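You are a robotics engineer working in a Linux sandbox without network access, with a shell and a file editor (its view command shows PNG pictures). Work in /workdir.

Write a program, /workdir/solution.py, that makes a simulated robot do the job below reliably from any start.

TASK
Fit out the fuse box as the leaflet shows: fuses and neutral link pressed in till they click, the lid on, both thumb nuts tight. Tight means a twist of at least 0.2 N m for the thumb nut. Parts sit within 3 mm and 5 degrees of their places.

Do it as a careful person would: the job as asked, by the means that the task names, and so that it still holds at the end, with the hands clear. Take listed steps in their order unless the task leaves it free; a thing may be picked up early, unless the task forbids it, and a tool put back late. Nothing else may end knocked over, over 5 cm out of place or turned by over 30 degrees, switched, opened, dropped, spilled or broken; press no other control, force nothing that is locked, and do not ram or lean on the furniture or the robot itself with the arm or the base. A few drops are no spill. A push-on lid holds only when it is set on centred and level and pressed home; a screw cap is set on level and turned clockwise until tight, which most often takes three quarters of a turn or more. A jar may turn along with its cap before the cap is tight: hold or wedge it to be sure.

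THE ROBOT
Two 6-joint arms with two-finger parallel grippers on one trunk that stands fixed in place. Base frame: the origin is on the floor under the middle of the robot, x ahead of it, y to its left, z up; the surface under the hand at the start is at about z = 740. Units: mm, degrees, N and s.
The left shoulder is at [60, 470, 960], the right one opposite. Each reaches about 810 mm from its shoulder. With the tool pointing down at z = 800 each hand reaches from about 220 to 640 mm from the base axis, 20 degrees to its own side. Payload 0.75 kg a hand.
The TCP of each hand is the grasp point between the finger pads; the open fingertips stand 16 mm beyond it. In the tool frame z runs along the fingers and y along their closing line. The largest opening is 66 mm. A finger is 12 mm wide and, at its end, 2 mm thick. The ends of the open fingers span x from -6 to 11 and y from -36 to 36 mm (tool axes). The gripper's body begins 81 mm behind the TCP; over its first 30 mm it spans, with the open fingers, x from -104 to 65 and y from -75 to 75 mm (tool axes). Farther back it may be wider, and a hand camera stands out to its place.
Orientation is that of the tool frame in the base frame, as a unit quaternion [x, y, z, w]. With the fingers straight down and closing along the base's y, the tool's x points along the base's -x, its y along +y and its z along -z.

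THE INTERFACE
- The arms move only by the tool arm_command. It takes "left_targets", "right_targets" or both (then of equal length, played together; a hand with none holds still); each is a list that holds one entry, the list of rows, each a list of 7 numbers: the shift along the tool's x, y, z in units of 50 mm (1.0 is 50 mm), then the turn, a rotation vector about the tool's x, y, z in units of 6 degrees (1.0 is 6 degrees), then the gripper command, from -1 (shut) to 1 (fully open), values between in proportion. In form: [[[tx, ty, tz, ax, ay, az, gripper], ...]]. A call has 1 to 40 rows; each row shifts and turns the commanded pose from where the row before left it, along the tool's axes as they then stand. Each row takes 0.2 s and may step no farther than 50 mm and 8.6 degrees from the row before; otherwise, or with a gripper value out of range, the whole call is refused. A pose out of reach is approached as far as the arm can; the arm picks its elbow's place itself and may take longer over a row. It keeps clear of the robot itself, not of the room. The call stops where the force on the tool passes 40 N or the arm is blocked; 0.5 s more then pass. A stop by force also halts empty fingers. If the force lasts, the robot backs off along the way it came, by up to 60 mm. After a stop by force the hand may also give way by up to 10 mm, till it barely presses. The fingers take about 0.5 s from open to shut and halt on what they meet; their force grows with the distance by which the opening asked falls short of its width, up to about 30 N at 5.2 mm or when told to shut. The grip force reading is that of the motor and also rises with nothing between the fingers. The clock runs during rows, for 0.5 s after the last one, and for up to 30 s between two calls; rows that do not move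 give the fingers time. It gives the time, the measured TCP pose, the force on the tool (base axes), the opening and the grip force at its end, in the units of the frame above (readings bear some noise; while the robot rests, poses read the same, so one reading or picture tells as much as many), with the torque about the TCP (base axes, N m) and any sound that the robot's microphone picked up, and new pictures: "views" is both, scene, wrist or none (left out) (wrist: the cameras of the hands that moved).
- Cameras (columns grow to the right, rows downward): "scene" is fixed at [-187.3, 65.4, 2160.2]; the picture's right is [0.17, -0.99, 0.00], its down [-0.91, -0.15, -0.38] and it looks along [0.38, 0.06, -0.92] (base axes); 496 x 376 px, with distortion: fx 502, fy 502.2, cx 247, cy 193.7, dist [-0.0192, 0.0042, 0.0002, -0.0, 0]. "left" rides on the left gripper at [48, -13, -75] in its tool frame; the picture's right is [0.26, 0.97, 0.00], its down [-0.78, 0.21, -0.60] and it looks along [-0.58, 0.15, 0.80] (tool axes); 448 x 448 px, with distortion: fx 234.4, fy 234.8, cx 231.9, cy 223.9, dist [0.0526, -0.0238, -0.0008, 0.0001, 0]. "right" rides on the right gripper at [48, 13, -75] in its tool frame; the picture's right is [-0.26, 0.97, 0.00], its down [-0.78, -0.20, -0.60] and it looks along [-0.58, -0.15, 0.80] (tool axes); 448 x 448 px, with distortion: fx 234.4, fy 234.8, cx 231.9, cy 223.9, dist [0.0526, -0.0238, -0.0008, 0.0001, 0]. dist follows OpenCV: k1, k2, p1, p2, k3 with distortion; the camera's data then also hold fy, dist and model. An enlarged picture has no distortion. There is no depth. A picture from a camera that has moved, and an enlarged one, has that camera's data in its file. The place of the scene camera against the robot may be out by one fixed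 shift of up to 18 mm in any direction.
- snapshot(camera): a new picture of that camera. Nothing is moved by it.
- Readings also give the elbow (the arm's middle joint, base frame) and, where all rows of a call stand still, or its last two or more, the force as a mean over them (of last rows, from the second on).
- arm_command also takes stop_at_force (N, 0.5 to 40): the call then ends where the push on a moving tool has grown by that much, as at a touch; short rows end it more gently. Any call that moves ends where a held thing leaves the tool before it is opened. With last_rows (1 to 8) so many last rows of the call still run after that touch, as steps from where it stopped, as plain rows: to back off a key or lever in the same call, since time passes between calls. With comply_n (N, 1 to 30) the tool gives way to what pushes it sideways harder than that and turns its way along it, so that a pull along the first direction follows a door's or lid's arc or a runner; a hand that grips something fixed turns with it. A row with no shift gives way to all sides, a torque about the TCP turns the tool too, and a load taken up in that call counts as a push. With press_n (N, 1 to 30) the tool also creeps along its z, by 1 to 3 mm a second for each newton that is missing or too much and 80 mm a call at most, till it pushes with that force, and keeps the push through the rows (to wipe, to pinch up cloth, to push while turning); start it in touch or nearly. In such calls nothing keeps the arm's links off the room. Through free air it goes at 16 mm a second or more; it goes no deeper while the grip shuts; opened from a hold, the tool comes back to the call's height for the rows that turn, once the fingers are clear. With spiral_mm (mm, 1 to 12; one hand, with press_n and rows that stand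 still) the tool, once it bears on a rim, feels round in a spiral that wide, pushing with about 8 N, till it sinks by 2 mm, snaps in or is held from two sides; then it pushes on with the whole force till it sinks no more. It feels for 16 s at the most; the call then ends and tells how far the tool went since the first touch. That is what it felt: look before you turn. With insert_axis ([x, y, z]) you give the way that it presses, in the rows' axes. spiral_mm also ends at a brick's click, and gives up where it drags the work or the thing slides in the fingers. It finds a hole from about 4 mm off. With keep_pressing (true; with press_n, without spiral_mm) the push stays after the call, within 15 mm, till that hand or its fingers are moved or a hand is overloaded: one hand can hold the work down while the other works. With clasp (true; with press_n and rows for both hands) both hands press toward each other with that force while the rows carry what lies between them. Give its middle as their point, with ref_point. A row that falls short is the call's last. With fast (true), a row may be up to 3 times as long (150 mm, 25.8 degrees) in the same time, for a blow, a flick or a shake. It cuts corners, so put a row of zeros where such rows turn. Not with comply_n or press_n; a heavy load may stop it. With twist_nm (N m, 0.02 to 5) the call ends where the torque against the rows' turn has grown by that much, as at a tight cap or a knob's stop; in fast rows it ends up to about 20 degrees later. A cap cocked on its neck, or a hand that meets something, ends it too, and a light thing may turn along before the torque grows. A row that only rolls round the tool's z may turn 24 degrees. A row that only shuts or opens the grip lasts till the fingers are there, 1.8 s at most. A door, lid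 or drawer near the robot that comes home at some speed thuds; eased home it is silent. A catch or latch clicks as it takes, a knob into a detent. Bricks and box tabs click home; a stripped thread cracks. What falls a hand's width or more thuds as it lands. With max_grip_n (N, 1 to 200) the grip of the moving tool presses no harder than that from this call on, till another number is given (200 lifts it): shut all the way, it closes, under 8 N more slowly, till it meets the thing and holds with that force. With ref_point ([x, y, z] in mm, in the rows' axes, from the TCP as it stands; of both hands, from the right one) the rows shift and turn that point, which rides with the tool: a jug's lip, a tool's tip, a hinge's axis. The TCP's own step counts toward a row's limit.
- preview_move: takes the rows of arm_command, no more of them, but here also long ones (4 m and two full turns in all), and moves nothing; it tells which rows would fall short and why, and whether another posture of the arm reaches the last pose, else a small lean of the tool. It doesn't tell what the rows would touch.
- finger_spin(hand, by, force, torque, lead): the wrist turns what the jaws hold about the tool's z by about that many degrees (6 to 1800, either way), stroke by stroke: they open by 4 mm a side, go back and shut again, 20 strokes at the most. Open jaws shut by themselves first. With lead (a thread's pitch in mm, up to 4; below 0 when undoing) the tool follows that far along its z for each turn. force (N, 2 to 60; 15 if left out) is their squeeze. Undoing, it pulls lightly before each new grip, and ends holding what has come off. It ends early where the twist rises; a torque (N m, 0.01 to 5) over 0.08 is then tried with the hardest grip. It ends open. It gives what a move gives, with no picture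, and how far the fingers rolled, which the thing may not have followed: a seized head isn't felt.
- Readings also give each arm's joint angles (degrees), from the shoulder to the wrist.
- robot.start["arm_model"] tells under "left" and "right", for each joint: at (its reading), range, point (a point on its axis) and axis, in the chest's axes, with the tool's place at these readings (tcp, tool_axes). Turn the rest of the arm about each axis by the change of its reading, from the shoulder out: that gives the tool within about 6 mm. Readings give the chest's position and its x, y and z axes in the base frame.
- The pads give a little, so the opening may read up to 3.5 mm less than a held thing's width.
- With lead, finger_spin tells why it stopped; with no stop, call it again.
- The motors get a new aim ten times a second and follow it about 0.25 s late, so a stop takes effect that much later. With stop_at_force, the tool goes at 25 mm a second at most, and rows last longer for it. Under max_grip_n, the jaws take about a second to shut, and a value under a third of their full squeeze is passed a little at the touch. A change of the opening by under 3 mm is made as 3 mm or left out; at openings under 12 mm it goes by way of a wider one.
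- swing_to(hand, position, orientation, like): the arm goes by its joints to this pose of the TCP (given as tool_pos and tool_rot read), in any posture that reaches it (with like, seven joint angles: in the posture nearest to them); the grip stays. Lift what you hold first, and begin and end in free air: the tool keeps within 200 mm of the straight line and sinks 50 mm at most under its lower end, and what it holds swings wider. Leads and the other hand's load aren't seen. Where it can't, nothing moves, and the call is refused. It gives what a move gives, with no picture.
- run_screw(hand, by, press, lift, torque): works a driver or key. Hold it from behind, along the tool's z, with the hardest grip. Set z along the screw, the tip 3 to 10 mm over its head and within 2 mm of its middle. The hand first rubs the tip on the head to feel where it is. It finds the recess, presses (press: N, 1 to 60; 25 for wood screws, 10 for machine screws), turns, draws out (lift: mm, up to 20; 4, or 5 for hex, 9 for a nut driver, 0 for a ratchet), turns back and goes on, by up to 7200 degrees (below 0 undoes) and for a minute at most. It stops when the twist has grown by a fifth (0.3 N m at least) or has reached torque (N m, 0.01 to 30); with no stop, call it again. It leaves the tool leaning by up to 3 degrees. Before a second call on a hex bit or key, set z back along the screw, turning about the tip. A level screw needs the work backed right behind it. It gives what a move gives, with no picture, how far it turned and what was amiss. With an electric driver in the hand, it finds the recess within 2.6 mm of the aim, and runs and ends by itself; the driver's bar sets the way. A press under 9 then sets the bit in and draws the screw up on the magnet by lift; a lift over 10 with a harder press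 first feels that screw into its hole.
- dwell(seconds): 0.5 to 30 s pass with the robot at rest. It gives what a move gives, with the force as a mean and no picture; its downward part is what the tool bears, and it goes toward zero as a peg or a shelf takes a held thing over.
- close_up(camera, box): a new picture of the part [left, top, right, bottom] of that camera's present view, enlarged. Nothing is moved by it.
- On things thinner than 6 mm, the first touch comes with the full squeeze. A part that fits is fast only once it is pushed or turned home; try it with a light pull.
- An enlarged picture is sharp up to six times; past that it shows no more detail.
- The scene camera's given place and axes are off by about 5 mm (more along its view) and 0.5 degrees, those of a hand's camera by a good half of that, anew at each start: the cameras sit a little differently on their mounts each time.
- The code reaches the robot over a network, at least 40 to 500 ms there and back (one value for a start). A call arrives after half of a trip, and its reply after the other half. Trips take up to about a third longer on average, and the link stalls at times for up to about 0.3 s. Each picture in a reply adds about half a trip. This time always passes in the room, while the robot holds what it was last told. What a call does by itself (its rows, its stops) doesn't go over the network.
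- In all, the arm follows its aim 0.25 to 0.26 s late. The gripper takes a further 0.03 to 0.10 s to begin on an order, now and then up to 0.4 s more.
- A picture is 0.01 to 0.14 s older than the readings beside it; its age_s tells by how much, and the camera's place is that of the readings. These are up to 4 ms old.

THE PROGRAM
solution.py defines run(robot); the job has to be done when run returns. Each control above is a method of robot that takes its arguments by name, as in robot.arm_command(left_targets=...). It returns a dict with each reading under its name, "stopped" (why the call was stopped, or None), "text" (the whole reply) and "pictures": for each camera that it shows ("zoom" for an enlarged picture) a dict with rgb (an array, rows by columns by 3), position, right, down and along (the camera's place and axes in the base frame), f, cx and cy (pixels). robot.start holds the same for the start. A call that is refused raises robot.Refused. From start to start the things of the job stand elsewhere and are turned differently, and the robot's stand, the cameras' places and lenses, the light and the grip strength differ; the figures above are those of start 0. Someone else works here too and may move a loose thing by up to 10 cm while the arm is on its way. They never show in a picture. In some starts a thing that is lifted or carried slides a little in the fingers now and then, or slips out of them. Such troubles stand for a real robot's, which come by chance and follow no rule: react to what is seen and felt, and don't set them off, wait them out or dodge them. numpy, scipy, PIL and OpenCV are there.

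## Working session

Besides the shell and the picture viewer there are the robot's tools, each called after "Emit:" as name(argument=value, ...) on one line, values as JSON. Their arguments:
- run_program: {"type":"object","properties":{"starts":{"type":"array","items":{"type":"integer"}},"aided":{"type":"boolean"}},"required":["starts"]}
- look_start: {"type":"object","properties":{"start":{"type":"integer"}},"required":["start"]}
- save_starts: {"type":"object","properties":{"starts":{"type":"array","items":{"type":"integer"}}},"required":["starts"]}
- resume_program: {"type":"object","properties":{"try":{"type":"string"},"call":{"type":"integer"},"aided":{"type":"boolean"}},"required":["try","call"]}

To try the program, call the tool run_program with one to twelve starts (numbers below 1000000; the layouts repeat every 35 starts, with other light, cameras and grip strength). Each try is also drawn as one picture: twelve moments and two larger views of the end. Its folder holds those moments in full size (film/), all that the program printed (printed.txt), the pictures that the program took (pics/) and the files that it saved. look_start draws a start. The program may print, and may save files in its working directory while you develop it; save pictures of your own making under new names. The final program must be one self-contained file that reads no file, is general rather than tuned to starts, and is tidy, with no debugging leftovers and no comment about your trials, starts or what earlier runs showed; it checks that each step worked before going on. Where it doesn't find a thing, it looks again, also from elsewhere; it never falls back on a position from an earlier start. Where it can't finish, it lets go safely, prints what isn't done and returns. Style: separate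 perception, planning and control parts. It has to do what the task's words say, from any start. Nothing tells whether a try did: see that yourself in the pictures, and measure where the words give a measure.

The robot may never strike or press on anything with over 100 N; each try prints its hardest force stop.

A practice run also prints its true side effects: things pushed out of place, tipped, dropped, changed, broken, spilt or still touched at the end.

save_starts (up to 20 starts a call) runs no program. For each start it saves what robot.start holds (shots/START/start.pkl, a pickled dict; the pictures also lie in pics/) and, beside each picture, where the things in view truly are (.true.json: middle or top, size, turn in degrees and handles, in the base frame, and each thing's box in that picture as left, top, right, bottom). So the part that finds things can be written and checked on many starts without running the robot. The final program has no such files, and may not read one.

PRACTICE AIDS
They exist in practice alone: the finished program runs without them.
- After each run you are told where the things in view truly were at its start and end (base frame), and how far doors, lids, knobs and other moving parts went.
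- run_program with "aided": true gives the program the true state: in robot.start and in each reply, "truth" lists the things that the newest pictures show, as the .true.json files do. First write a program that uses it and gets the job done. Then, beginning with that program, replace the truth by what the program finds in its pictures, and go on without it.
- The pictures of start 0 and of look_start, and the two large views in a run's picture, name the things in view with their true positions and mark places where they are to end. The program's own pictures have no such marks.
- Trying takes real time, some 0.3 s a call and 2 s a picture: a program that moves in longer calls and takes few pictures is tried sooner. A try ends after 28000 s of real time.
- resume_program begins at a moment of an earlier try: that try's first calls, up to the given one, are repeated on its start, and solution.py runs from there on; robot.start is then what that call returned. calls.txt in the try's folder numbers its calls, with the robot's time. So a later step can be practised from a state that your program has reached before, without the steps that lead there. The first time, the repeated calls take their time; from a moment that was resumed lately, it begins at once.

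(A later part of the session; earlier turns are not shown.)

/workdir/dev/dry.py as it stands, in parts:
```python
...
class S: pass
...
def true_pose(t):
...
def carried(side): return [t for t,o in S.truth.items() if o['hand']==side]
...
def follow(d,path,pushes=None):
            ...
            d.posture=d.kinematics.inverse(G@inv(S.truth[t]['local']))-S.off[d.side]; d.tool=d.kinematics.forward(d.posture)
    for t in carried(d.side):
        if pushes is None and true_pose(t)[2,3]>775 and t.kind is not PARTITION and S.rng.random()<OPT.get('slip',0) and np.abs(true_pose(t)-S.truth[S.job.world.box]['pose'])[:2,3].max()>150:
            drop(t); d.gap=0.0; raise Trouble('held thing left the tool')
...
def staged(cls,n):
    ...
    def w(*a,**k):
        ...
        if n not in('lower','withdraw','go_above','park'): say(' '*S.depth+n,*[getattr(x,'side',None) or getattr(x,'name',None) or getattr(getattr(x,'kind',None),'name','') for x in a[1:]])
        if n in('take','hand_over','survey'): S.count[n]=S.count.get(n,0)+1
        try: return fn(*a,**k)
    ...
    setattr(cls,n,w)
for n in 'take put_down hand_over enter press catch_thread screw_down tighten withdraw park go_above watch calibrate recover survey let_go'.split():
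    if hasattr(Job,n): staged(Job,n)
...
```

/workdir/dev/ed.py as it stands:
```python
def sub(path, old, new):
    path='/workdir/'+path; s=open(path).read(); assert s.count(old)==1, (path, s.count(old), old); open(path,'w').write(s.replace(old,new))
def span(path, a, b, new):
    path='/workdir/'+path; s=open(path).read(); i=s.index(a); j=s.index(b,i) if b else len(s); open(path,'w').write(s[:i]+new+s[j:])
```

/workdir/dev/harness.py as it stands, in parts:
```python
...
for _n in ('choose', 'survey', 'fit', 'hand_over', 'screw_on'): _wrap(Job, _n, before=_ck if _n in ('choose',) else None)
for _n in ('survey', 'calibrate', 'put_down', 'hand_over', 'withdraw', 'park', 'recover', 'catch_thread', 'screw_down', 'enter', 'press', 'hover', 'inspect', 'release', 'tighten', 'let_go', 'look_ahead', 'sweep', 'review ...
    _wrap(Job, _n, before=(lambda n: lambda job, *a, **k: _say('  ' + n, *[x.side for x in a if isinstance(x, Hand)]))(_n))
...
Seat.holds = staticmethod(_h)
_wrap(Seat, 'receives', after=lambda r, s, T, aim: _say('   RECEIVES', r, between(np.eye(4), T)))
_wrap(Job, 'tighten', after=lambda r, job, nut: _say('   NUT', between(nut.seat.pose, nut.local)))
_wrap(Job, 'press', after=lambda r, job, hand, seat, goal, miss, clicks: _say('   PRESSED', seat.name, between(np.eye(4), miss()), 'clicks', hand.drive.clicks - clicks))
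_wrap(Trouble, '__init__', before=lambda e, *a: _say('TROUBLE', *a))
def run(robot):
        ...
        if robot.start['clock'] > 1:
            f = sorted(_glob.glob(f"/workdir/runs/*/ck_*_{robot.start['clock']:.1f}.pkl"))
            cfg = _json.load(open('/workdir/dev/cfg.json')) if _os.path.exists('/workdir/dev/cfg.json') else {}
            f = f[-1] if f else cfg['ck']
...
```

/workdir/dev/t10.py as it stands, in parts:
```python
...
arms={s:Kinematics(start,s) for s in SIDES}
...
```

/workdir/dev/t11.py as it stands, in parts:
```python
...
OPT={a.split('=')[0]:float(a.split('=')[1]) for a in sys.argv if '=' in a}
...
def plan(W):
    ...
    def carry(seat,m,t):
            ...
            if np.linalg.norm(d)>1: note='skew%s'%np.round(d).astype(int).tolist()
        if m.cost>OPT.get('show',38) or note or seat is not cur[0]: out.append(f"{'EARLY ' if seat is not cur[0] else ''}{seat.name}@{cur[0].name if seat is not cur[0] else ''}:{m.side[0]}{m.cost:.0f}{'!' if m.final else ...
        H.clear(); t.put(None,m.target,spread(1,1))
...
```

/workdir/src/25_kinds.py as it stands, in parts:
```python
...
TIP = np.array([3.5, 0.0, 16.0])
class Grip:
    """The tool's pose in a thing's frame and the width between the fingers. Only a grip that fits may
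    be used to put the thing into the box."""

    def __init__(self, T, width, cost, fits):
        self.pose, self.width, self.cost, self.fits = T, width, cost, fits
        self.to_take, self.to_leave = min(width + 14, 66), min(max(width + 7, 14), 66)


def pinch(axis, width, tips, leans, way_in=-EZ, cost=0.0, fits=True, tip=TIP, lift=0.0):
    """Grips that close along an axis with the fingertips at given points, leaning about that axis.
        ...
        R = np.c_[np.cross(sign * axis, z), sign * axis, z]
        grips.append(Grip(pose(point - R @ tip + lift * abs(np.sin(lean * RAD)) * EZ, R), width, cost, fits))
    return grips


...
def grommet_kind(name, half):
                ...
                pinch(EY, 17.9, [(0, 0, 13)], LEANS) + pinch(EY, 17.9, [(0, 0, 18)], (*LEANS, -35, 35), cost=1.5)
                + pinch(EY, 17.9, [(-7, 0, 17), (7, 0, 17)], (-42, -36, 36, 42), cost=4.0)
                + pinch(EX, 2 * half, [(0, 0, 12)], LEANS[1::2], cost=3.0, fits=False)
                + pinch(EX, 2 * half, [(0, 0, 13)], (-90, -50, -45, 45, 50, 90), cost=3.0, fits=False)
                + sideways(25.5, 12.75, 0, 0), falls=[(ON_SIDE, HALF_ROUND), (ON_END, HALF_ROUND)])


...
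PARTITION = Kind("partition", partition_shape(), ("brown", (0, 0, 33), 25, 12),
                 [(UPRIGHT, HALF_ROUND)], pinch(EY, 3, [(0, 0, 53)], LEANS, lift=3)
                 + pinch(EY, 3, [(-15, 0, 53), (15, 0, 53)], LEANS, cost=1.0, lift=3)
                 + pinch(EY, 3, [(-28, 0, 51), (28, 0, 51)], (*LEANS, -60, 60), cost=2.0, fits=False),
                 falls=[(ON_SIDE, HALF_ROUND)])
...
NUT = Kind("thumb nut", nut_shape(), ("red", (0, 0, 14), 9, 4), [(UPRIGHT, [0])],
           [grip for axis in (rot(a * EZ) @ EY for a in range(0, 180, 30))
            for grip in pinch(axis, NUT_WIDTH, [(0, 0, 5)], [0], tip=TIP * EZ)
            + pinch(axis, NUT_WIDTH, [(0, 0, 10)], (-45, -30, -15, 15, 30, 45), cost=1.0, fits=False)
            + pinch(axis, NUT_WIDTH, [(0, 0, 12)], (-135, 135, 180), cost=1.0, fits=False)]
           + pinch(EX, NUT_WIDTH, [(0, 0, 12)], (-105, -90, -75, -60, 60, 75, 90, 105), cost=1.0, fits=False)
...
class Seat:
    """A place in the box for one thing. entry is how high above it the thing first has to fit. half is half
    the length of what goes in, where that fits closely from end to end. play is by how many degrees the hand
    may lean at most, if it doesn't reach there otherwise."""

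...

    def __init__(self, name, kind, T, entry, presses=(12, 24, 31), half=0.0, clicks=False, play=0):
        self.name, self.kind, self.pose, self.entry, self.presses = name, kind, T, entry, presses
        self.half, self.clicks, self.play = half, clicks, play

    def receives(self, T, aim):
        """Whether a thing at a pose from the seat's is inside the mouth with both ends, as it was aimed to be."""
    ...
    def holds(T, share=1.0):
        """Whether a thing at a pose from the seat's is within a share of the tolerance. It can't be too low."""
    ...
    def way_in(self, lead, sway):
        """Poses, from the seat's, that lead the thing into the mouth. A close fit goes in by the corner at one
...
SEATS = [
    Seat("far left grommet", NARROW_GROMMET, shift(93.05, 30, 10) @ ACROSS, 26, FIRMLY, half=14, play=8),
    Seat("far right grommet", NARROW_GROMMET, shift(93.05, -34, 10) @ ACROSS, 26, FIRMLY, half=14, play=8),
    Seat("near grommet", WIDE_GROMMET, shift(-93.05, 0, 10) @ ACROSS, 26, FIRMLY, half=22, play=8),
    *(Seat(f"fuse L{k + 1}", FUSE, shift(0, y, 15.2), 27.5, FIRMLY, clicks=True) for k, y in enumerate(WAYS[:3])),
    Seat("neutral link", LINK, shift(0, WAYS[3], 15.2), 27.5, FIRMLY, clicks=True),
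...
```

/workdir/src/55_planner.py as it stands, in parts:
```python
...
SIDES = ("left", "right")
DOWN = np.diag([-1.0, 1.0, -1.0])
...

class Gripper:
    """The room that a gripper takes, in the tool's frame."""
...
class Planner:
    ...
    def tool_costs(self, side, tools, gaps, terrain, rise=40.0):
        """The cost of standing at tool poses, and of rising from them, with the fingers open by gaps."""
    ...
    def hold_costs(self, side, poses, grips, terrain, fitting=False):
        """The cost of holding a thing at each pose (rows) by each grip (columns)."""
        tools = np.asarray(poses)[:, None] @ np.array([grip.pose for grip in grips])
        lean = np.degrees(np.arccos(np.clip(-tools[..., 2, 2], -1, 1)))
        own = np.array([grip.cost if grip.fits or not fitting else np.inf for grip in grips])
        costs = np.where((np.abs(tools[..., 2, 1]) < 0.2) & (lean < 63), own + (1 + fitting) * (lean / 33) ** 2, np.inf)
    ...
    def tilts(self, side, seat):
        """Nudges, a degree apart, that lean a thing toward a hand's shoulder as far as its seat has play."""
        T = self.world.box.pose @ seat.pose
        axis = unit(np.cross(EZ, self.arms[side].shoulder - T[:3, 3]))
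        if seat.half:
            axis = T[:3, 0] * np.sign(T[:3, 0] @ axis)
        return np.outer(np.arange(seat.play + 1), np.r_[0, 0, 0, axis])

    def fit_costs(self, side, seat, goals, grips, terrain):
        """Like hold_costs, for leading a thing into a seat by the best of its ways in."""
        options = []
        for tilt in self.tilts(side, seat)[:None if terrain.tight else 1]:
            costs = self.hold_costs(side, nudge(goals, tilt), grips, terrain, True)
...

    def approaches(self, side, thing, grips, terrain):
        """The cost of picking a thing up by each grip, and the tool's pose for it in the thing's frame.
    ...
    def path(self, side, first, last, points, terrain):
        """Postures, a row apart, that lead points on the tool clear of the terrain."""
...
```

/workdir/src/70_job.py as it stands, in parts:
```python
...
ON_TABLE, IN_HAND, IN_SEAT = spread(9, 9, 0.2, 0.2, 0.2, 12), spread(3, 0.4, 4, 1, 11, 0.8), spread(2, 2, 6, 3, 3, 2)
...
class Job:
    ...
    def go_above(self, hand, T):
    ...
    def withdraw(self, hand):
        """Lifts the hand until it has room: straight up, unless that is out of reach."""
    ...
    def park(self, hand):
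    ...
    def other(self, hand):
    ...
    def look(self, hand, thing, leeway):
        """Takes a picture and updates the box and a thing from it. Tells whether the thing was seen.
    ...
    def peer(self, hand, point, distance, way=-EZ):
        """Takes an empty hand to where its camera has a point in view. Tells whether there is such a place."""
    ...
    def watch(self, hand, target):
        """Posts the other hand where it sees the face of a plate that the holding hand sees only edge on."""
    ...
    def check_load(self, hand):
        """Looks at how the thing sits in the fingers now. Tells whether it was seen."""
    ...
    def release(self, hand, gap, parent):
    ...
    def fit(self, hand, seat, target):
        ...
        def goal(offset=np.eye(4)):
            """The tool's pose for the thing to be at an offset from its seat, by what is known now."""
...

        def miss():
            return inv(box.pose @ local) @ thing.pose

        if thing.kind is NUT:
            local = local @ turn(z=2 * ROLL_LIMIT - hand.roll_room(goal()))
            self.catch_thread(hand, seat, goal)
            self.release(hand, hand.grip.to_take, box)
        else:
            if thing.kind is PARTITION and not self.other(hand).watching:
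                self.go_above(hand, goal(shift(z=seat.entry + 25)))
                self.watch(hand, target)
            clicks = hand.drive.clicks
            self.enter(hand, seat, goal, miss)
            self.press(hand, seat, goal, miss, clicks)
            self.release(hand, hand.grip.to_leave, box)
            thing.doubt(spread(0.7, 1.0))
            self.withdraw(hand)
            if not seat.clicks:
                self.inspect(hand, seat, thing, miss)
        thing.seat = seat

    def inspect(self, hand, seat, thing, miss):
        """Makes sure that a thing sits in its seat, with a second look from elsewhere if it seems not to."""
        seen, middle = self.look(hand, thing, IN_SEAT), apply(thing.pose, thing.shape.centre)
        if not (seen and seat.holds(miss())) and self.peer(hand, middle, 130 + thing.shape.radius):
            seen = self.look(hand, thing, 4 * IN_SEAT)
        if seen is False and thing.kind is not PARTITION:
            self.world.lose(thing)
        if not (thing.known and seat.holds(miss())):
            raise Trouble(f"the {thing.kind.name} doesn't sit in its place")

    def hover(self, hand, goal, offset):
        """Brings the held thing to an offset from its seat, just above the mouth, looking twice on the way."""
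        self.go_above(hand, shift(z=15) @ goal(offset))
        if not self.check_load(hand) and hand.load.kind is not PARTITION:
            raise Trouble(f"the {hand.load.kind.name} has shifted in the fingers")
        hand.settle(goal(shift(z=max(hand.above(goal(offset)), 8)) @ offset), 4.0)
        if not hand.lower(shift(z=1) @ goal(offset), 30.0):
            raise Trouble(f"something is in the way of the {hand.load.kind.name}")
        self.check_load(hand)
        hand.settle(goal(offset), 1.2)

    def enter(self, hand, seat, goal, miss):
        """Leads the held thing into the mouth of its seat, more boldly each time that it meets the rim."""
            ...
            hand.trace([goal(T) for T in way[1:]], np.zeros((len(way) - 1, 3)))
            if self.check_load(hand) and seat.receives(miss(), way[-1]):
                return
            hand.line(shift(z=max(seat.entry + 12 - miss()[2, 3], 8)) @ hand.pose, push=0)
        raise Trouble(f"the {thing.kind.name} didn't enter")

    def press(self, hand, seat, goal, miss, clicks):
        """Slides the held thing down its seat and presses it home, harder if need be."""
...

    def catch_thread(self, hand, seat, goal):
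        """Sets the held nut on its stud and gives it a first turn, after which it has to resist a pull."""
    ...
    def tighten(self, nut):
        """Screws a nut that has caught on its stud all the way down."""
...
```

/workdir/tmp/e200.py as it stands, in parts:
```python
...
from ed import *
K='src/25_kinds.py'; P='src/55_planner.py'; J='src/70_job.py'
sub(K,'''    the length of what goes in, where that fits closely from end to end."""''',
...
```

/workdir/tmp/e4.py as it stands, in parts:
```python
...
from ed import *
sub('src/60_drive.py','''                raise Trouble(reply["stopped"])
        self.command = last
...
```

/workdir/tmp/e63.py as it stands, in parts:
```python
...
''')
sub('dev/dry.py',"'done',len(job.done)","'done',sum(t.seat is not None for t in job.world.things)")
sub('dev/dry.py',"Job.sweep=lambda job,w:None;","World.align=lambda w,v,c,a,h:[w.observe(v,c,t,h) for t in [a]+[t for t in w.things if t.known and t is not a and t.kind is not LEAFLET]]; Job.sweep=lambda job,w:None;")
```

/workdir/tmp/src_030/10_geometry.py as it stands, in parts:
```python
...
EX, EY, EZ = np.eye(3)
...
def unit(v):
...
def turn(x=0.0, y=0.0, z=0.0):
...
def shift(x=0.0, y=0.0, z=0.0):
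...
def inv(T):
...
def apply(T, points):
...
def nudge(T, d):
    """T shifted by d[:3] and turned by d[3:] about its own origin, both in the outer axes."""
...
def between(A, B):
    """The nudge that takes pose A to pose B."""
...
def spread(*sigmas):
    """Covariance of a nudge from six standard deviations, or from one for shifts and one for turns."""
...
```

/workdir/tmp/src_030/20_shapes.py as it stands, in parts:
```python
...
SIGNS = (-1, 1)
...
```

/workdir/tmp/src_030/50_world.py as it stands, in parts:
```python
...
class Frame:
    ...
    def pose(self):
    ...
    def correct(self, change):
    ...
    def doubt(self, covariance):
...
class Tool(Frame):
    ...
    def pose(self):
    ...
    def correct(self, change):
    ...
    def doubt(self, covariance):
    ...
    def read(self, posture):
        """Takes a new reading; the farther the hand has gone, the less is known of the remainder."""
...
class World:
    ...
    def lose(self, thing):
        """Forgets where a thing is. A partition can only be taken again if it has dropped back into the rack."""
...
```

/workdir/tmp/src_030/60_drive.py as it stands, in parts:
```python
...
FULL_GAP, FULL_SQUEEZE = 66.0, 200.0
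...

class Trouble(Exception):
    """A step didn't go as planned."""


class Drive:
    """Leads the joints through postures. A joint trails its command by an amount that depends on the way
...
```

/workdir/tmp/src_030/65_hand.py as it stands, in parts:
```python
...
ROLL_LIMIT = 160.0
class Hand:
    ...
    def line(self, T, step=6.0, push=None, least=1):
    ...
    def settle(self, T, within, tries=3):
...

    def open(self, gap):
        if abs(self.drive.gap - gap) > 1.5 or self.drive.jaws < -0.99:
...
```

```bash
cd /workdir; sed -n 215,240p src/50_world.py; grep -n "def lose" -A12 src/50_world.py; cat > tmp/e201.py <<'EOF'
import sys; sys.path.insert(0,'/workdir/dev')
from ed import *
K='src/25_kinds.py'; P='src/55_planner.py'; J='src/70_job.py'
sub(K,'''    be used to put the thing into the box."""

    def __init__(self, T, width, cost, fits):
        self.pose, self.width, self.cost, self.fits = T, width, cost, fits
''','''    be used to put the thing into the box; some have to let go when it is still short of its seat."""

    def __init__(self, T, width, cost, fits, short):
        self.pose, self.width, self.cost, self.fits, self.short = T, width, cost, fits, short
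''')
sub(K,"tip=TIP, lift=0.0):","tip=TIP, lift=0.0, short=0.0):")
sub(K,"* EZ, R), width, cost, fits))","* EZ, R), width, cost, fits, short))")
sub(K,'''                + pinch(EY, 17.9, [(-7, 0, 17), (7, 0, 17)], (-42, -36, 36, 42), cost=4.0)
''','''                + pinch(EY, 17.9, [(-7, 0, 17), (7, 0, 17)], (-42, -36, 36, 42), cost=4.0)
                + [grip for s in SIGNS for grip in
                   pinch(s * EX, 2 * half, [(0, 2 * s, 19)], (30, 40, 45, 50), cost=4.0, short=12.0)]
''')
sub(K,'''    the length of what goes in, where that fits closely from end to end. play is by how many degrees the hand
    may lean at most, if it doesn't reach there otherwise."""''',
'''    the length of what goes in, where that fits closely from end to end. A plain thing may be left in the mouth
    and pressed home with the fingertips. play is by how many degrees the hand may lean to reach there."""''')
sub(K,"clicks=False, play=0):","clicks=False, plain=False, play=0):")
sub(K,'''self.half, self.clicks, self.play = half, clicks, play
''','''self.half, self.clicks, self.plain, self.play = half, clicks, plain, play

    def miss(self, T):
        """A pose in the box as seen from the seat, at the nearest of the headings that are alike."""
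        return max((inv(self.pose @ twin) @ T for twin in self.kind.twins), key=lambda miss: miss[0, 0])
''')
sub(K,"    def receives(self, T, aim):","    def receives(self, T, aim=np.eye(4)):")
s=open('/workdir/'+K).read().replace(', play=8)',', plain=True)'); open('/workdir/'+K,'w').write(s)
sub(P,'''        lean = np.degrees(np.arccos(np.clip(-tools[..., 2, 2], -1, 1)))
''','''        tools[..., 2, 3] += [grip.short * fitting for grip in grips]
        lean = np.degrees(np.arccos(np.clip(-tools[..., 2, 2], -1, 1)))
''')
sub(P,'''        T = self.world.box.pose @ seat.pose
        axis = unit(np.cross(EZ, self.arms[side].shoulder - T[:3, 3]))
        if seat.half:
            axis = T[:3, 0] * np.sign(T[:3, 0] @ axis)
''','''        axis = unit(np.cross(EZ, self.arms[side].shoulder - (self.world.box.pose @ seat.pose)[:3, 3]))
''')
span(P,'''        options = []
        for tilt in self.tilts(side, seat)''','''    def approaches(''','''        costs = np.min([self.hold_costs(side, nudge(goals, tilt), grips, terrain, True) + 2 * np.linalg.norm(tilt)
                        for tilt in self.tilts(side, seat)[:None if terrain.tight else 1]], axis=0)
        if not seat.half:
            return costs
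        slanted = [self.hold_costs(side, goals @ seat.way_in(lead, 0)[4], grips, terrain, True) + cost
                   for lead, cost in seat.LEAD_COSTS.items()]
        return (costs + np.min(slanted, axis=0)) / 2 + [grip.short / 2 for grip in grips]

    def fingertip(self, thing, point):
        """The side, and the tool's pose in the box, for pressing on a point of a thing there with the fingertips."""
        leans = np.repeat((0, 15, 30, 40, 50), 24)
        tools = np.array([shift(*point) @ turn(z=15 * k) @ pose(axes=DOWN) @ turn(y=lean) @ shift(z=-TIP[2])
                          for k, lean in enumerate(leans)])
        above, terrain = shift(z=4) @ self.world.box.pose @ tools, self.terrain([thing], tight=True)
        costs = np.array([self.tool_costs(side, above, np.zeros(len(tools)), terrain) + (leans / 33) ** 2 for side in SIDES])
        if not np.isfinite(costs).any():
            raise Trouble(f"the {thing.kind.name} is out of the fingertips' reach")
        side, best = np.unravel_index(costs.argmin(), costs.shape)
        return SIDES[side], tools[best]

''')
span(J,'''        def miss():
            return inv(box.pose @ local)''','''    def hover(''','''        if thing.kind is NUT:
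            local = local @ turn(z=2 * ROLL_LIMIT - hand.roll_room(goal()))
            self.catch_thread(hand, seat, goal)
            self.release(hand, hand.grip.to_take, box)
        else:
            if thing.kind is PARTITION and not self.other(hand).watching:
                self.go_above(hand, goal(shift(z=seat.entry + 25)))
                self.watch(hand, target)
            clicks = hand.drive.clicks
            self.enter(hand, seat, goal)
            if not (hand.grip.short or self.press(hand, seat, goal, clicks) or seat.plain):
                raise Trouble(f"the {thing.kind.name} didn't go home")
            self.release(hand, hand.grip.to_leave, box)
            thing.doubt(spread(0.7, 1.0))
            self.withdraw(hand)
            if not seat.clicks:
                self.inspect(hand, seat, thing)
        thing.seat = seat

    def miss(self, seat, thing):
        return seat.miss(inv(self.world.box.pose) @ thing.pose)

    def inspect(self, hand, seat, thing):
        """Makes sure that a thing sits in its seat, with a second look from elsewhere if it seems not to."""
        def sits():
            return seat.holds(self.miss(seat, thing)) or seat.plain and seat.receives(self.miss(seat, thing))

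        seen, middle = self.look(hand, thing, IN_SEAT), apply(thing.pose, thing.shape.centre)
        if not (seen and sits()) and self.peer(hand, middle, 130 + thing.shape.radius):
            seen = self.look(hand, thing, 4 * IN_SEAT)
        if seen is False and thing.kind is not PARTITION:
            self.world.lose(thing)
        if not (thing.known and sits()):
            thing.seat = None
            raise Trouble(f"the {thing.kind.name} doesn't sit in its place")

''')
sub(J,"def enter(self, hand, seat, goal, miss):","def enter(self, hand, seat, goal):")
sub(J,"seat.receives(miss(), way[-1])","seat.receives(self.miss(seat, thing), way[-1])")
sub(J,"12 - miss()[2, 3], 8)","12 - self.miss(seat, thing)[2, 3], 8)")
span(J,'''    def press(self''','''    def catch_thread(''','''    def press(self, hand, seat, goal, clicks):
        """Slides the held thing down its seat and presses on it, harder if need be. Tells whether it went home."""
        for _ in range(2):
            if hand.above(goal()) > 4 or np.linalg.norm(between(hand.pose, goal())[:2]) > 1.2:
                hand.line(goal(shift(z=min(3, hand.above(goal())))), 3.0, 0)
        hand.line(goal(shift(z=-1)), 2.0, 4.0, 3)
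        for force in seat.presses:
            hand.bear_down(force)
            self.check_load(hand)
            miss = self.miss(seat, hand.load)
            if hand.drive.clicks > clicks if seat.clicks else seat.holds(miss, 0.65):
                return True
            hand.line(goal(shift(z=miss[2, 3] - 1)), push=4.0, least=3)
        home = seat.holds(self.miss(seat, hand.load), 0.4 if seat.clicks else 1.5)
        hand.ease()
        return home

    def tamp(self, thing):
        """Presses a thing that stands in the mouth of its seat home with the fingertips."""
        seat, box = thing.seat, self.world.box
        side, local = self.planner.fingertip(thing, apply(seat.pose, thing.shape.high * EZ))
        hand, proud = self.hands[side], self.miss(seat, thing)[2, 3]
        self.park(self.other(hand))
        self.go_above(hand, shift(z=proud + 15) @ box.pose @ local)
        self.look(hand, thing, IN_SEAT)
        hand.shut()
        hand.settle(shift(z=proud + 6) @ box.pose @ local, 1.5)
        for force in seat.presses:
            hand.line(shift(z=-1) @ box.pose @ local, 2.0, 4.0, 3)
            hand.bear_down(force)
            if hand.above(box.pose @ local) < 1:
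                break
        thing.correct(np.r_[0, 0, np.clip(hand.above(box.pose @ local), 0, proud) - proud, 0, 0, 0])
        thing.doubt(spread(1.0, 2.0))
        self.withdraw(hand)
        hand.open(FULL_GAP / 2)
        self.inspect(hand, seat, thing)

''')
sub(J,'''                if thing.kind is NUT:
                    self.tighten(thing)
                return True
''','''                if seat.plain and not seat.holds(self.miss(seat, thing), 0.9):
                    self.tamp(thing)
                    return seat.holds(self.miss(seat, thing))
                if thing.kind is NUT:
                    self.tighten(thing)
                return True
''')
sub('src/65_hand.py','''    def open(self, gap):''','''    def bear_down(self, force):
        """Pushes down for a moment. The robot's own stop on force does no harm here."""
        with contextlib.suppress(Trouble):
            self.line(self.pose, push=force, least=6)
        self.ease()

    def open(self, gap):''')
D='src/60_drive.py'
sub(D,'''class Trouble(Exception):
    """A step didn't go as planned."""


''','')
sub(P,'''class Gripper:''','''class Trouble(Exception):
    """A step can't be made, or didn't go as planned."""


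class Gripper:''')
EOF
python3 tmp/e201.py; cd dev; sed -i "s/lambda r, job, hand, seat, goal, miss, clicks: _say('   PRESSED', seat.name, between(np.eye(4), miss())/lambda r, job, hand, seat, goal, clicks: _say('   PRESSED', r, seat.name, between(np.eye(4), job.miss(seat, hand.load))/; s/lambda r, s, T, aim: _say('   RECEIVES'/lambda r, s, T, *a: _say('   RECEIVES'/; s/'look_ahead'/'tamp'/" harness.py
python3 - <<'EOF'
import sys; sys.path.insert(0,'/workdir/dev')
from ed import *
sub('dev/dry.py',"""    for t in carried(d.side):
        if pushes is None""","""    if S.stage=='tamp' and d.push[2]<0:
        box=S.truth[S.job.world.box]['pose']
        for t in S.truth:
            if t.seat and t.seat.plain: S.truth[t]['pose']=min((box@s.pose@tw for s in SEATS if s.kind is t.kind for tw in t.kind.twins),key=lambda G:np.linalg.norm(between(true_pose(t),G)))
    for t in carried(d.side):
        if pushes is None""")
sub('dev/dry.py',"'take put_down hand_over","'tamp take put_down hand_over")
sub('dev/dry.py',"in('take','hand_over','survey')","in('take','hand_over','survey','tamp')")
sub('dev/t11.py',"if m.cost>OPT.get('show',38) or note","if m.final and m.grip.short: note+=' SHORT'\n        if m.cost>OPT.get('show',38) or note")
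EOF
export OMP_NUM_THREADS=1 OPENBLAS_NUM_THREADS=1 OPENCV_FOR_THREADS_NUM=1; (timeout 570 python3 dry.py 27 > ../tmp/o1.txt 2>&1 &  timeout 570 python3 t11.py show=28 27 5 > ../tmp/o2.txt 2>&1; wait); cat ../tmp/o1.txt ../tmp/o2.txt | cut -c1-1030
```

```text
        least = 0.75 * SEEN if thing is self.box else 1.3 * SEEN if leeway is None else SEEN
        if fit.support >= least:
            self.update(view, camera, thing, fit, leeway)
        return fit.support >= least

    def align(self, view, camera, anchor, hands):
        """Updates all things from a picture whose camera may be far off. They are first sought as one body
        round an anchor, which is harder to mistake than any one of them."""
        things = [thing for thing in self.things if thing.known and thing.kind is not LEAFLET]
        places = [inv(anchor.pose) @ thing.pose for thing in things]
        scenery = Shape([Solid(apply(T, solid.points), solid.colour, solid.weight)
                         for thing, T in zip(things, places) for solid in thing.shape.solids], 4.0)
        rough = self.match(view, camera, anchor, scenery, hands).pose
        bodies = [(thing.shape, rough @ T) for thing, T in zip(things, places)]
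        fingers = [(shape, inv(camera.pose) @ T) for shape, T in hands]
        for k, thing in enumerate(things):
            fit = search(view, *bodies[k], spread(3, 2), bodies[:k] + bodies[k + 1:] + fingers)
            if fit.count >= FEW_POINTS and fit.support >= 1.2 * SEEN:
                self.update(view, camera, thing, fit)
            elif thing is self.rack and fit.count >= 4 * FEW_POINTS and fit.support < 0.9 * SEEN:
                self.refute(thing)

    def recognise(self, view, camera, thing, hands, fit):
        """Tells whether a loose thing lies otherwise than a fit says: the other way up, or, if the fit is
        doubtful or the thing has fallen, anyhow and anywhere in the picture."""
        others, into, kind = self.bodies(but=[thing]), inv(camera.pose), thing.kind
304:    def lose(self, thing):
305-        """Forgets where a thing is. A partition can only be taken again if it has dropped back into the rack."""
306-        thing.seat = None
307-        if thing.kind is PARTITION:
308-            self.shelve(thing)
309-        else:
310-            thing.known, thing.fallen = False, True
311-            thing.ride(None)
27 box [473.  50.] 97s calls 569 pics 153 rows 4651 {'survey': 1, 'take': 23, 'tamp': 2, 'hand_over': 1} done 15 
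   notes [] 
   hits ['tamp:hand/narrow grommet 3', 'tamp:hand/narrow grommet 2', 'take:hand/trunk 4']
27 [473.  50.] 61s 24 moves far left grommet@:r39>[294, -285] | far left grommet@:l31![270, 0] SHORT | far right grommet@:r45>[355, -58] | far right grommet@:l36![250, -80] SHORT | fuse L3@:l28>[317, 94] | partition 3@:r28^[563, -231] | EARLY near thumb nut@lid:r32>[613, -67] | far thumb nut@:r31>[270, -130]
5 [473. 100.] 41s 26 moves far right grommet@:r37>[429, -76] | fuse L2@:r28>[326, -197] | fuse L3@:r33>[315, -64]
```

```bash
cd /workdir/dev; export OMP_NUM_THREADS=1; timeout 570 python3 dry.py -v 27 > ../tmp/o1.txt 2>&1; grep -n -B8 -A4 "trunk" ../tmp/o1.txt | cut -c1-200 | head -40; head -60 ../tmp/o1.txt | cut -c1-120
```

```text
28- 137  take right fuse 
29- 144    grip error [ 0.15 -0.21 -0.11  0.01 -0.03 -0.1 ]
30- 145  put_down right 
31- 151  take left fuse 
32- 160    grip error [ 0.08  0.21 -0.32 -0.04 -0.07 -0.05]
33- 161  enter left fuse L1 
34- 167  press left fuse L1  
35- 174  take right fuse 
36: 178    HIT take:hand/trunk 4
37- 181    grip error [-0.11  0.04 -0.05  0.04  0.03 -0.28]
38- 182  put_down right 
39- 188  take left fuse 
40- 197    grip error [ 0.33  0.14  0.03 -0.04  0.02  0.01]
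--
98- 531    grip error [-0.27 -0.31 -0.43  0.03 -0.06 -0.02]
99- 532  catch_thread right near thumb nut 
100- 541  tighten thumb nut
101- 541   screw_down right near thumb nut
102- 568  let_go
103- 569 The fuse box is fitted out.
104-27 box [473.  50.] 94s calls 569 pics 153 rows 4651 {'survey': 1, 'take': 23, 'tamp': 2, 'hand_over': 1} done 15 
105-   notes [] 
106:   hits ['tamp:hand/narrow grommet 3', 'tamp:hand/narrow grommet 2', 'take:hand/trunk 4']
   0  survey
  14  calibrate right rack 
  20  calibrate left fuse box 
  30  take right narrow grommet 
  38    grip error [-0.19  0.06 -0.24 -0.02  0.03 -0.09]
  39  put_down right 
  45  take left narrow grommet 
  53    grip error [-0.08  0.17 -0.06 -0.05 -0.02  0.  ]
  54  enter left far left grommet 
  63  tamp narrow grommet
  68    HIT tamp:hand/narrow grommet 3
  69    HIT tamp:hand/narrow grommet 2
  70    HIT tamp:hand/narrow grommet 2
  73  take right narrow grommet 
  80    grip error [ 1.05  0.16  0.08  0.06  0.06 -0.18]
  81  put_down right 
  87  take left narrow grommet 
  95    grip error [-0.23 -0.64  0.28  0.11  0.01  0.03]
  96  enter left far right grommet 
 105  tamp narrow grommet
 110    HIT tamp:hand/narrow grommet 3
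 111    HIT tamp:hand/narrow grommet 2
 112    HIT tamp:hand/narrow grommet 2
 115  take right wide grommet 
 122    grip error [-0.26 -0.87 -0.56  0.06  0.03 -0.12]
 123  enter right near grommet 
 129  press right near grommet  
 137  take right fuse 
 144    grip error [ 0.15 -0.21 -0.11  0.01 -0.03 -0.1 ]
 145  put_down right 
 151  take left fuse 
 160    grip error [ 0.08  0.21 -0.32 -0.04 -0.07 -0.05]
 161  enter left fuse L1 
 167  press left fuse L1  
 174  take right fuse 
 178    HIT take:hand/trunk 4
 181    grip error [-0.11  0.04 -0.05  0.04  0.03 -0.28]
 182  put_down right 
 188  take left fuse 
 197    grip error [ 0.33  0.14  0.03 -0.04  0.02  0.01]
 198  enter left fuse L2 
 204  press left fuse L2  
 211  take left fuse 
 218    grip error [ 0.2  -0.3  -0.24  0.01  0.01 -0.05]
 219  put_down left 
 225  take left fuse 
 233    grip error [-0.18 -0.1  -0.1   0.01 -0.04 -0.04]
 234  enter left fuse L3 
 240  press left fuse L3  
 247  take right neutral link 
 255    grip error [ 1.06 -0.11 -0.33 -0.05  0.08 -0.1 ]
 256  put_down right 
 262  take right neutral link 
 269    grip error [-0.29  0.26  0.28 -0.07  0.02 -0.29]
 270  enter right neutral link 
 277  press right neutral link  
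 284  take right partition 
 291    grip error [-0.31  0.62 -0.09 -0.1  -0.05 -0.17]
 293  watch right 
 293  enter right partition 1 
```

```bash
cd /workdir; python3 - <<'EOF'
import sys; sys.path.insert(0,'/workdir/dev')
from ed import *
J='src/70_job.py'
sub(J,'''                self.inspect(hand, seat, thing)
        thing.seat = seat
''','''                self.inspect(hand, seat, thing)
        thing.seat = seat
        if hand.grip.short:
            self.tamp(thing)
''')
EOF
echo '{"only":{"56":["far left grommet","far right grommet"],"60":["near grommet"],"65":["fuse"],"59":["fuse"],"66":["fuse"]}}' > dev/cfg.json; dev/build.sh dev
```

```text
2710 solution.py
```

Emit:
run_program(starts=[62,56,60,65,59,66], aided=true)

```text
start 62: the program ran to its end; ended at 2032 s after 867 calls; force stops 0; side effects: none; picture: runs/032_start62/film.png
truly, at the start (base frame, mm): wide grommet middle [483.0, -108.0, 753.0], turned -177.0 degrees; narrow grommet middle [355.0, -58.0, 753.0], turned -3.0 degrees; narrow grommet middle [294.0, -285.0, 753.0], turned -60.0 degrees; partition middle [563.0, -142.0, 779.0], turned -90.0 degrees; partition middle [563.0, -187.0, 779.0], turned -90.0 degrees; partition middle [563.0, -229.0, 779.0], turned -90.0 degrees; terminal cover middle [665.0, -292.0, 752.0], turned 177.0 degrees; terminal cover middle [334.0, 332.0, 752.0], turned -82.0 degrees; box lid middle [489.0, 324.0, 778.0], turned -98.0 degrees; blade fuse middle [317.0, 94.0, 754.0], turned 167.0 degrees; blade fuse middle [314.0, -380.0, 754.0], turned 126.0 degrees; blade fuse middle [480.0, -420.0, 754.0], turned 133.0 degrees; neutral link middle [602.0, -404.0, 751.0], turned -26.0 degrees; thumb nut middle [613.0, -67.0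, 750.0], turned 91.0 degrees; thumb nut middle [360.0, -181.0, 750.0], turned -63.0 degrees
truly, at the end (base frame, mm): wide grommet middle [380.0, 50.0, 763.0], turned -90.0 degrees; narrow grommet middle [566.0, 80.0, 763.0], turned -90.0 degrees; narrow grommet middle [566.0, 16.0, 763.0], turned 90.0 degrees; partition middle [472.0, 50.0, 779.0], turned -90.0 degrees; partition middle [472.0, 2.0, 779.0], turned -90.0 degrees; partition middle [473.0, 97.0, 779.0], turned 90.0 degrees; terminal cover middle [414.0, 49.0, 782.0], turned 90.0 degrees; terminal cover middle [531.0, 50.0, 782.0], turned -90.0 degrees; box lid middle [473.0, 49.0, 814.0], turned -91.0 degrees; blade fuse middle [473.0, 26.0, 780.0], turned 90.0 degrees; blade fuse middle [473.0, 122.0, 780.0], turned -90.0 degrees; blade fuse middle [473.0, 74.0, 780.0], turned -90.0 degrees; neutral link middle [473.0, -22.0, 780.0], turned -90.0 degrees; thumb nut middle [393.0, -40.0, 840.0], turned -67.0 degrees; thumb nut middle [553.0, 140.0, 840.0], turned -84.0 degrees
lid: the lid doesn't sit in its place
far thumb nut: something is in the way of the thumb nut
The fuse box is fitted out.
calls 867 real 3217 s cpu 231 s

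start 56: the program ran to its end; ended at 473 s after 196 calls; force stops 0; side effects: none; picture: runs/032_start56/film.png
truly, at the start (base frame, mm): wide grommet middle [260.0, -16.0, 753.0], turned -126.0 degrees; narrow grommet middle [398.0, -42.0, 753.0], turned -109.0 degrees; narrow grommet middle [220.0, -150.0, 753.0], turned -71.0 degrees; partition middle [513.0, -92.0, 779.0], turned -90.0 degrees; partition middle [513.0, -137.0, 779.0], turned -90.0 degrees; partition middle [513.0, -179.0, 779.0], turned -90.0 degrees; terminal cover middle [354.0, -168.0, 752.0], turned 0.0 degrees; terminal cover middle [292.0, 208.0, 752.0], turned 89.0 degrees; box lid middle [447.0, 371.0, 778.0], turned -90.0 degrees; blade fuse middle [419.0, -240.0, 754.0], turned -113.0 degrees; blade fuse middle [367.0, -352.0, 754.0], turned -116.0 degrees; blade fuse middle [341.0, -78.0, 754.0], turned 88.0 degrees; neutral link middle [644.0, -300.0, 751.0], turned -154.0 degrees; thumb nut middle [305.0, -264.0, 750.0], turned -91.0 degrees; thumb nut middle [559.0, 55.0, 750.0], turned -118.0 degrees
truly, at the end (base frame, mm): narrow grommet middle [516.0, 129.0, 763.0], turned 90.0 degrees; narrow grommet middle [516.0, 66.0, 763.0], turned -90.0 degrees; partition middle [513.0, -92.0, 779.0], turned -90.0 degrees; partition middle [513.0, -137.0, 779.0], turned -90.0 degrees; partition middle [513.0, -179.0, 779.0], turned -90.0 degrees; terminal cover middle [354.0, -168.0, 752.0], turned 0.0 degrees; terminal cover middle [292.0, 208.0, 752.0], turned 89.0 degrees; box lid middle [447.0, 371.0, 778.0], turned -90.0 degrees; blade fuse middle [419.0, -240.0, 754.0], turned -113.0 degrees; blade fuse middle [367.0, -352.0, 754.0], turned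 -116.0 degrees; blade fuse middle [341.0, -78.0, 754.0], turned 88.0 degrees; neutral link middle [644.0, -300.0, 751.0], turned -154.0 degrees; thumb nut middle [305.0, -264.0, 750.0], turned -91.0 degrees; thumb nut middle [294.0, 357.0, 750.0], turned -150.0 degrees
far right grommet: the narrow grommet didn't enter
The fuse box is fitted out.
calls 196 real 759 s cpu 88 s

start 60: the program ran to its end; ended at 166 s after 55 calls; force stops 0; side effects: none; picture: runs/032_start60/film.png
truly, at the start (base frame, mm): wide grommet middle [579.0, -33.0, 753.0], turned -108.0 degrees; narrow grommet middle [572.0, 240.0, 753.0], turned 149.0 degrees; narrow grommet middle [261.0, 104.0, 753.0], turned -135.0 degrees; partition middle [513.0, -91.0, 779.0], turned -90.0 degrees; partition middle [513.0, -136.0, 779.0], turned -90.0 degrees; partition middle [513.0, -179.0, 779.0], turned -90.0 degrees; terminal cover middle [286.0, -144.0, 752.0], turned 26.0 degrees; terminal cover middle [254.0, 230.0, 752.0], turned 87.0 degrees; box lid middle [461.0, 409.0, 778.0], turned 86.0 degrees; blade fuse middle [333.0, -249.0, 754.0], turned 92.0 degrees; blade fuse middle [238.0, 0.0, 754.0], turned 11.0 degrees; blade fuse middle [283.0, -373.0, 754.0], turned 14.0 degrees; neutral link middle [449.0, -314.0, 751.0], turned 161.0 degrees; thumb nut middle [676.0, -220.0, 750.0], turned 87.0 degrees; thumb nut middle [486.0, -235.0, 750.0], turned 98.0 degrees; leaflet middle [728.0, 77.0, 873.0], turned -91.0 degrees
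truly, at the end (base frame, mm): wide grommet middle [330.0, 100.0, 763.0], turned -90.0 degrees; narrow grommet middle [572.0, 240.0, 753.0], turned 149.0 degrees; narrow grommet middle [261.0, 104.0, 753.0], turned -135.0 degrees; partition middle [513.0, -91.0, 779.0], turned -90.0 degrees; partition middle [513.0, -136.0, 779.0], turned -90.0 degrees; partition middle [513.0, -179.0, 779.0], turned -90.0 degrees; terminal cover middle [286.0, -144.0, 752.0], turned 26.0 degrees; terminal cover middle [254.0, 230.0, 752.0], turned 87.0 degrees; box lid middle [461.0, 409.0, 778.0], turned 86.0 degrees; blade fuse middle [333.0, -249.0, 754.0], turned 92.0 degrees; blade fuse middle [238.0, 0.0, 754.0], turned 11.0 degrees; blade fuse middle [283.0, -373.0, 754.0], turned 14.0 degrees; neutral link middle [449.0, -314.0, 751.0], turned 161.0 degrees; thumb nut middle [676.0, -220.0, 750.0], turned 87.0 degrees; thumb nut middle [486.0, -235.0, 750.0], turned 98.0 degrees
The fuse box is fitted out.
calls 55 real 256 s cpu 40 s

start 65: the program ran to its end; ended at 464 s after 181 calls; force stops 0; side effects: none; picture: runs/032_start65/film.png
truly, at the start (base frame, mm): wide grommet middle [304.0, 188.0, 753.0], turned -156.0 degrees; narrow grommet middle [624.0, 259.0, 753.0], turned 72.0 degrees; narrow grommet middle [385.0, 14.0, 753.0], turned -173.0 degrees; partition middle [563.0, -42.0, 779.0], turned -90.0 degrees; partition middle [563.0, -87.0, 779.0], turned -90.0 degrees; partition middle [563.0, -129.0, 779.0], turned -90.0 degrees; terminal cover middle [616.0, -285.0, 752.0], turned 69.0 degrees; terminal cover middle [303.0, 327.0, 752.0], turned -116.0 degrees; box lid middle [525.0, 451.0, 778.0], turned 6.0 degrees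; blade fuse middle [300.0, -64.0, 754.0], turned -115.0 degrees; blade fuse middle [399.0, -307.0, 754.0], turned -143.0 degrees; blade fuse middle [612.0, 21.0, 754.0], turned 91.0 degrees; neutral link middle [455.0, -58.0, 751.0], turned 92.0 degrees; thumb nut middle [446.0, -118.0, 750.0], turned 106.0 degrees
truly, at the end (base frame, mm): wide grommet middle [304.0, 188.0, 753.0], turned -156.0 degrees; narrow grommet middle [624.0, 259.0, 753.0], turned 72.0 degrees; narrow grommet middle [385.0, 14.0, 753.0], turned -173.0 degrees; partition middle [563.0, -42.0, 779.0], turned -90.0 degrees; partition middle [563.0, -87.0, 779.0], turned -90.0 degrees; partition middle [563.0, -129.0, 779.0], turned -90.0 degrees; terminal cover middle [616.0, -285.0, 752.0], turned 69.0 degrees; terminal cover middle [303.0, 327.0, 752.0], turned -116.0 degrees; box lid middle [525.0, 451.0, 778.0], turned 6.0 degrees; blade fuse middle [473.0, 222.0, 780.0], turned 90.0 degrees; blade fuse middle [473.0, 174.0, 780.0], turned 90.0 degrees; blade fuse middle [473.0, 126.0, 780.0], turned 90.0 degrees; neutral link middle [455.0, -58.0, 751.0], turned 92.0 degrees; thumb nut middle [446.0, -118.0, 750.0], turned 106.0 degrees; thumb nut middle [485.0, -344.0, 750.0], turned -151.0 degrees
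The fuse box is fitted out.
calls 181 real 687 s cpu 86 s

start 59: the program ran to its end; ended at 437 s after 183 calls; force stops 0; side effects: none; picture: runs/032_start59/film.png
truly, at the start (base frame, mm): wide grommet middle [585.0, 282.0, 753.0], turned -140.0 degrees; narrow grommet middle [313.0, 138.0, 753.0], turned 153.0 degrees; narrow grommet middle [407.0, -86.0, 753.0], turned 85.0 degrees; partition middle [563.0, -42.0, 779.0], turned -90.0 degrees; partition middle [563.0, -87.0, 779.0], turned -90.0 degrees; partition middle [563.0, -129.0, 779.0], turned -90.0 degrees; terminal cover middle [352.0, -168.0, 752.0], turned -94.0 degrees; terminal cover middle [349.0, 499.0, 752.0], turned -100.0 degrees; box lid middle [521.0, 488.0, 778.0], turned 78.0 degrees; blade fuse middle [575.0, 18.0, 754.0], turned -89.0 degrees; blade fuse middle [480.0, 11.0, 754.0], turned 86.0 degrees; blade fuse middle [324.0, -23.0, 754.0], turned -86.0 degrees; neutral link middle [299.0, -331.0, 751.0], turned 51.0 degrees; thumb nut middle [658.0, -209.0, 750.0], turned -145.0 degrees; thumb nut middle [459.0, -227.0, 750.0], turned -46.0 degrees
truly, at the end (base frame, mm): wide grommet middle [585.0, 282.0, 753.0], turned -140.0 degrees; narrow grommet middle [313.0, 138.0, 753.0], turned 153.0 degrees; narrow grommet middle [407.0, -86.0, 753.0], turned 85.0 degrees; partition middle [563.0, -42.0, 779.0], turned -90.0 degrees; partition middle [563.0, -87.0, 779.0], turned -90.0 degrees; partition middle [563.0, -129.0, 779.0], turned -90.0 degrees; terminal cover middle [352.0, -168.0, 752.0], turned -94.0 degrees; terminal cover middle [349.0, 499.0, 752.0], turned -100.0 degrees; box lid middle [521.0, 488.0, 778.0], turned 78.0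 degrees; blade fuse middle [473.0, 126.0, 780.0], turned 90.0 degrees; blade fuse middle [473.0, 174.0, 780.0], turned 90.0 degrees; blade fuse middle [473.0, 222.0, 780.0], turned 90.0 degrees; neutral link middle [299.0, -331.0, 751.0], turned 51.0 degrees; thumb nut middle [658.0, -209.0, 750.0], turned -145.0 degrees; thumb nut middle [459.0, -227.0, 750.0], turned -46.0 degrees
The fuse box is fitted out.
calls 183 real 659 s cpu 81 s

start 66: the program ran to its end; ended at 525 s after 200 calls; force stops 0; side effects: none; picture: runs/032_start66/film.png
truly, at the start (base frame, mm): wide grommet middle [273.0, -69.0, 753.0], turned 70.0 degrees; narrow grommet middle [279.0, 69.0, 753.0], turned 121.0 degrees; narrow grommet middle [331.0, 283.0, 753.0], turned -15.0 degrees; partition middle [513.0, -92.0, 779.0], turned -90.0 degrees; partition middle [513.0, -137.0, 779.0], turned -90.0 degrees; partition middle [513.0, -179.0, 779.0], turned -90.0 degrees; terminal cover middle [653.0, -288.0, 752.0], turned 6.0 degrees; terminal cover middle [241.0, 341.0, 752.0], turned 97.0 degrees; box lid middle [458.0, 484.0, 778.0], turned -110.0 degrees; blade fuse middle [520.0, -47.0, 754.0], turned 84.0 degrees; blade fuse middle [372.0, -218.0, 754.0], turned -60.0 degrees; blade fuse middle [428.0, -80.0, 754.0], turned 179.0 degrees; neutral link middle [637.0, -173.0, 751.0], turned -15.0 degrees; thumb nut middle [248.0, -315.0, 750.0], turned -71.0 degrees; thumb nut middle [374.0, -109.0, 750.0], turned -180.0 degrees; leaflet middle [679.0, 124.0, 873.0], turned -88.0 degrees
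truly, at the end (base frame, mm): wide grommet middle [273.0, -69.0, 753.0], turned 70.0 degrees; narrow grommet middle [279.0, 69.0, 753.0], turned 121.0 degrees; narrow grommet middle [331.0, 283.0, 753.0], turned -15.0 degrees; partition middle [513.0, -92.0, 779.0], turned -90.0 degrees; partition middle [513.0, -137.0, 779.0], turned -90.0 degrees; partition middle [513.0, -179.0, 779.0], turned -90.0 degrees; terminal cover middle [653.0, -288.0, 752.0], turned 6.0 degrees; terminal cover middle [241.0, 341.0, 752.0], turned 97.0 degrees; box lid middle [458.0, 484.0, 778.0], turned -110.0 degrees; blade fuse middle [423.0, 76.0, 780.0], turned 90.0 degrees; blade fuse middle [423.0, 172.0, 780.0], turned 90.0 degrees; blade fuse middle [423.0, 124.0, 780.0], turned -90.0 degrees; neutral link middle [637.0, -173.0, 751.0], turned -15.0 degrees; thumb nut middle [248.0, -315.0, 750.0], turned -71.0 degrees; thumb nut middle [374.0, -109.0, 750.0], turned -180.0 degrees
fuse L1: the fuse isn't where it was
The fuse box is fitted out.
calls 200 real 793 s cpu 102 s
```

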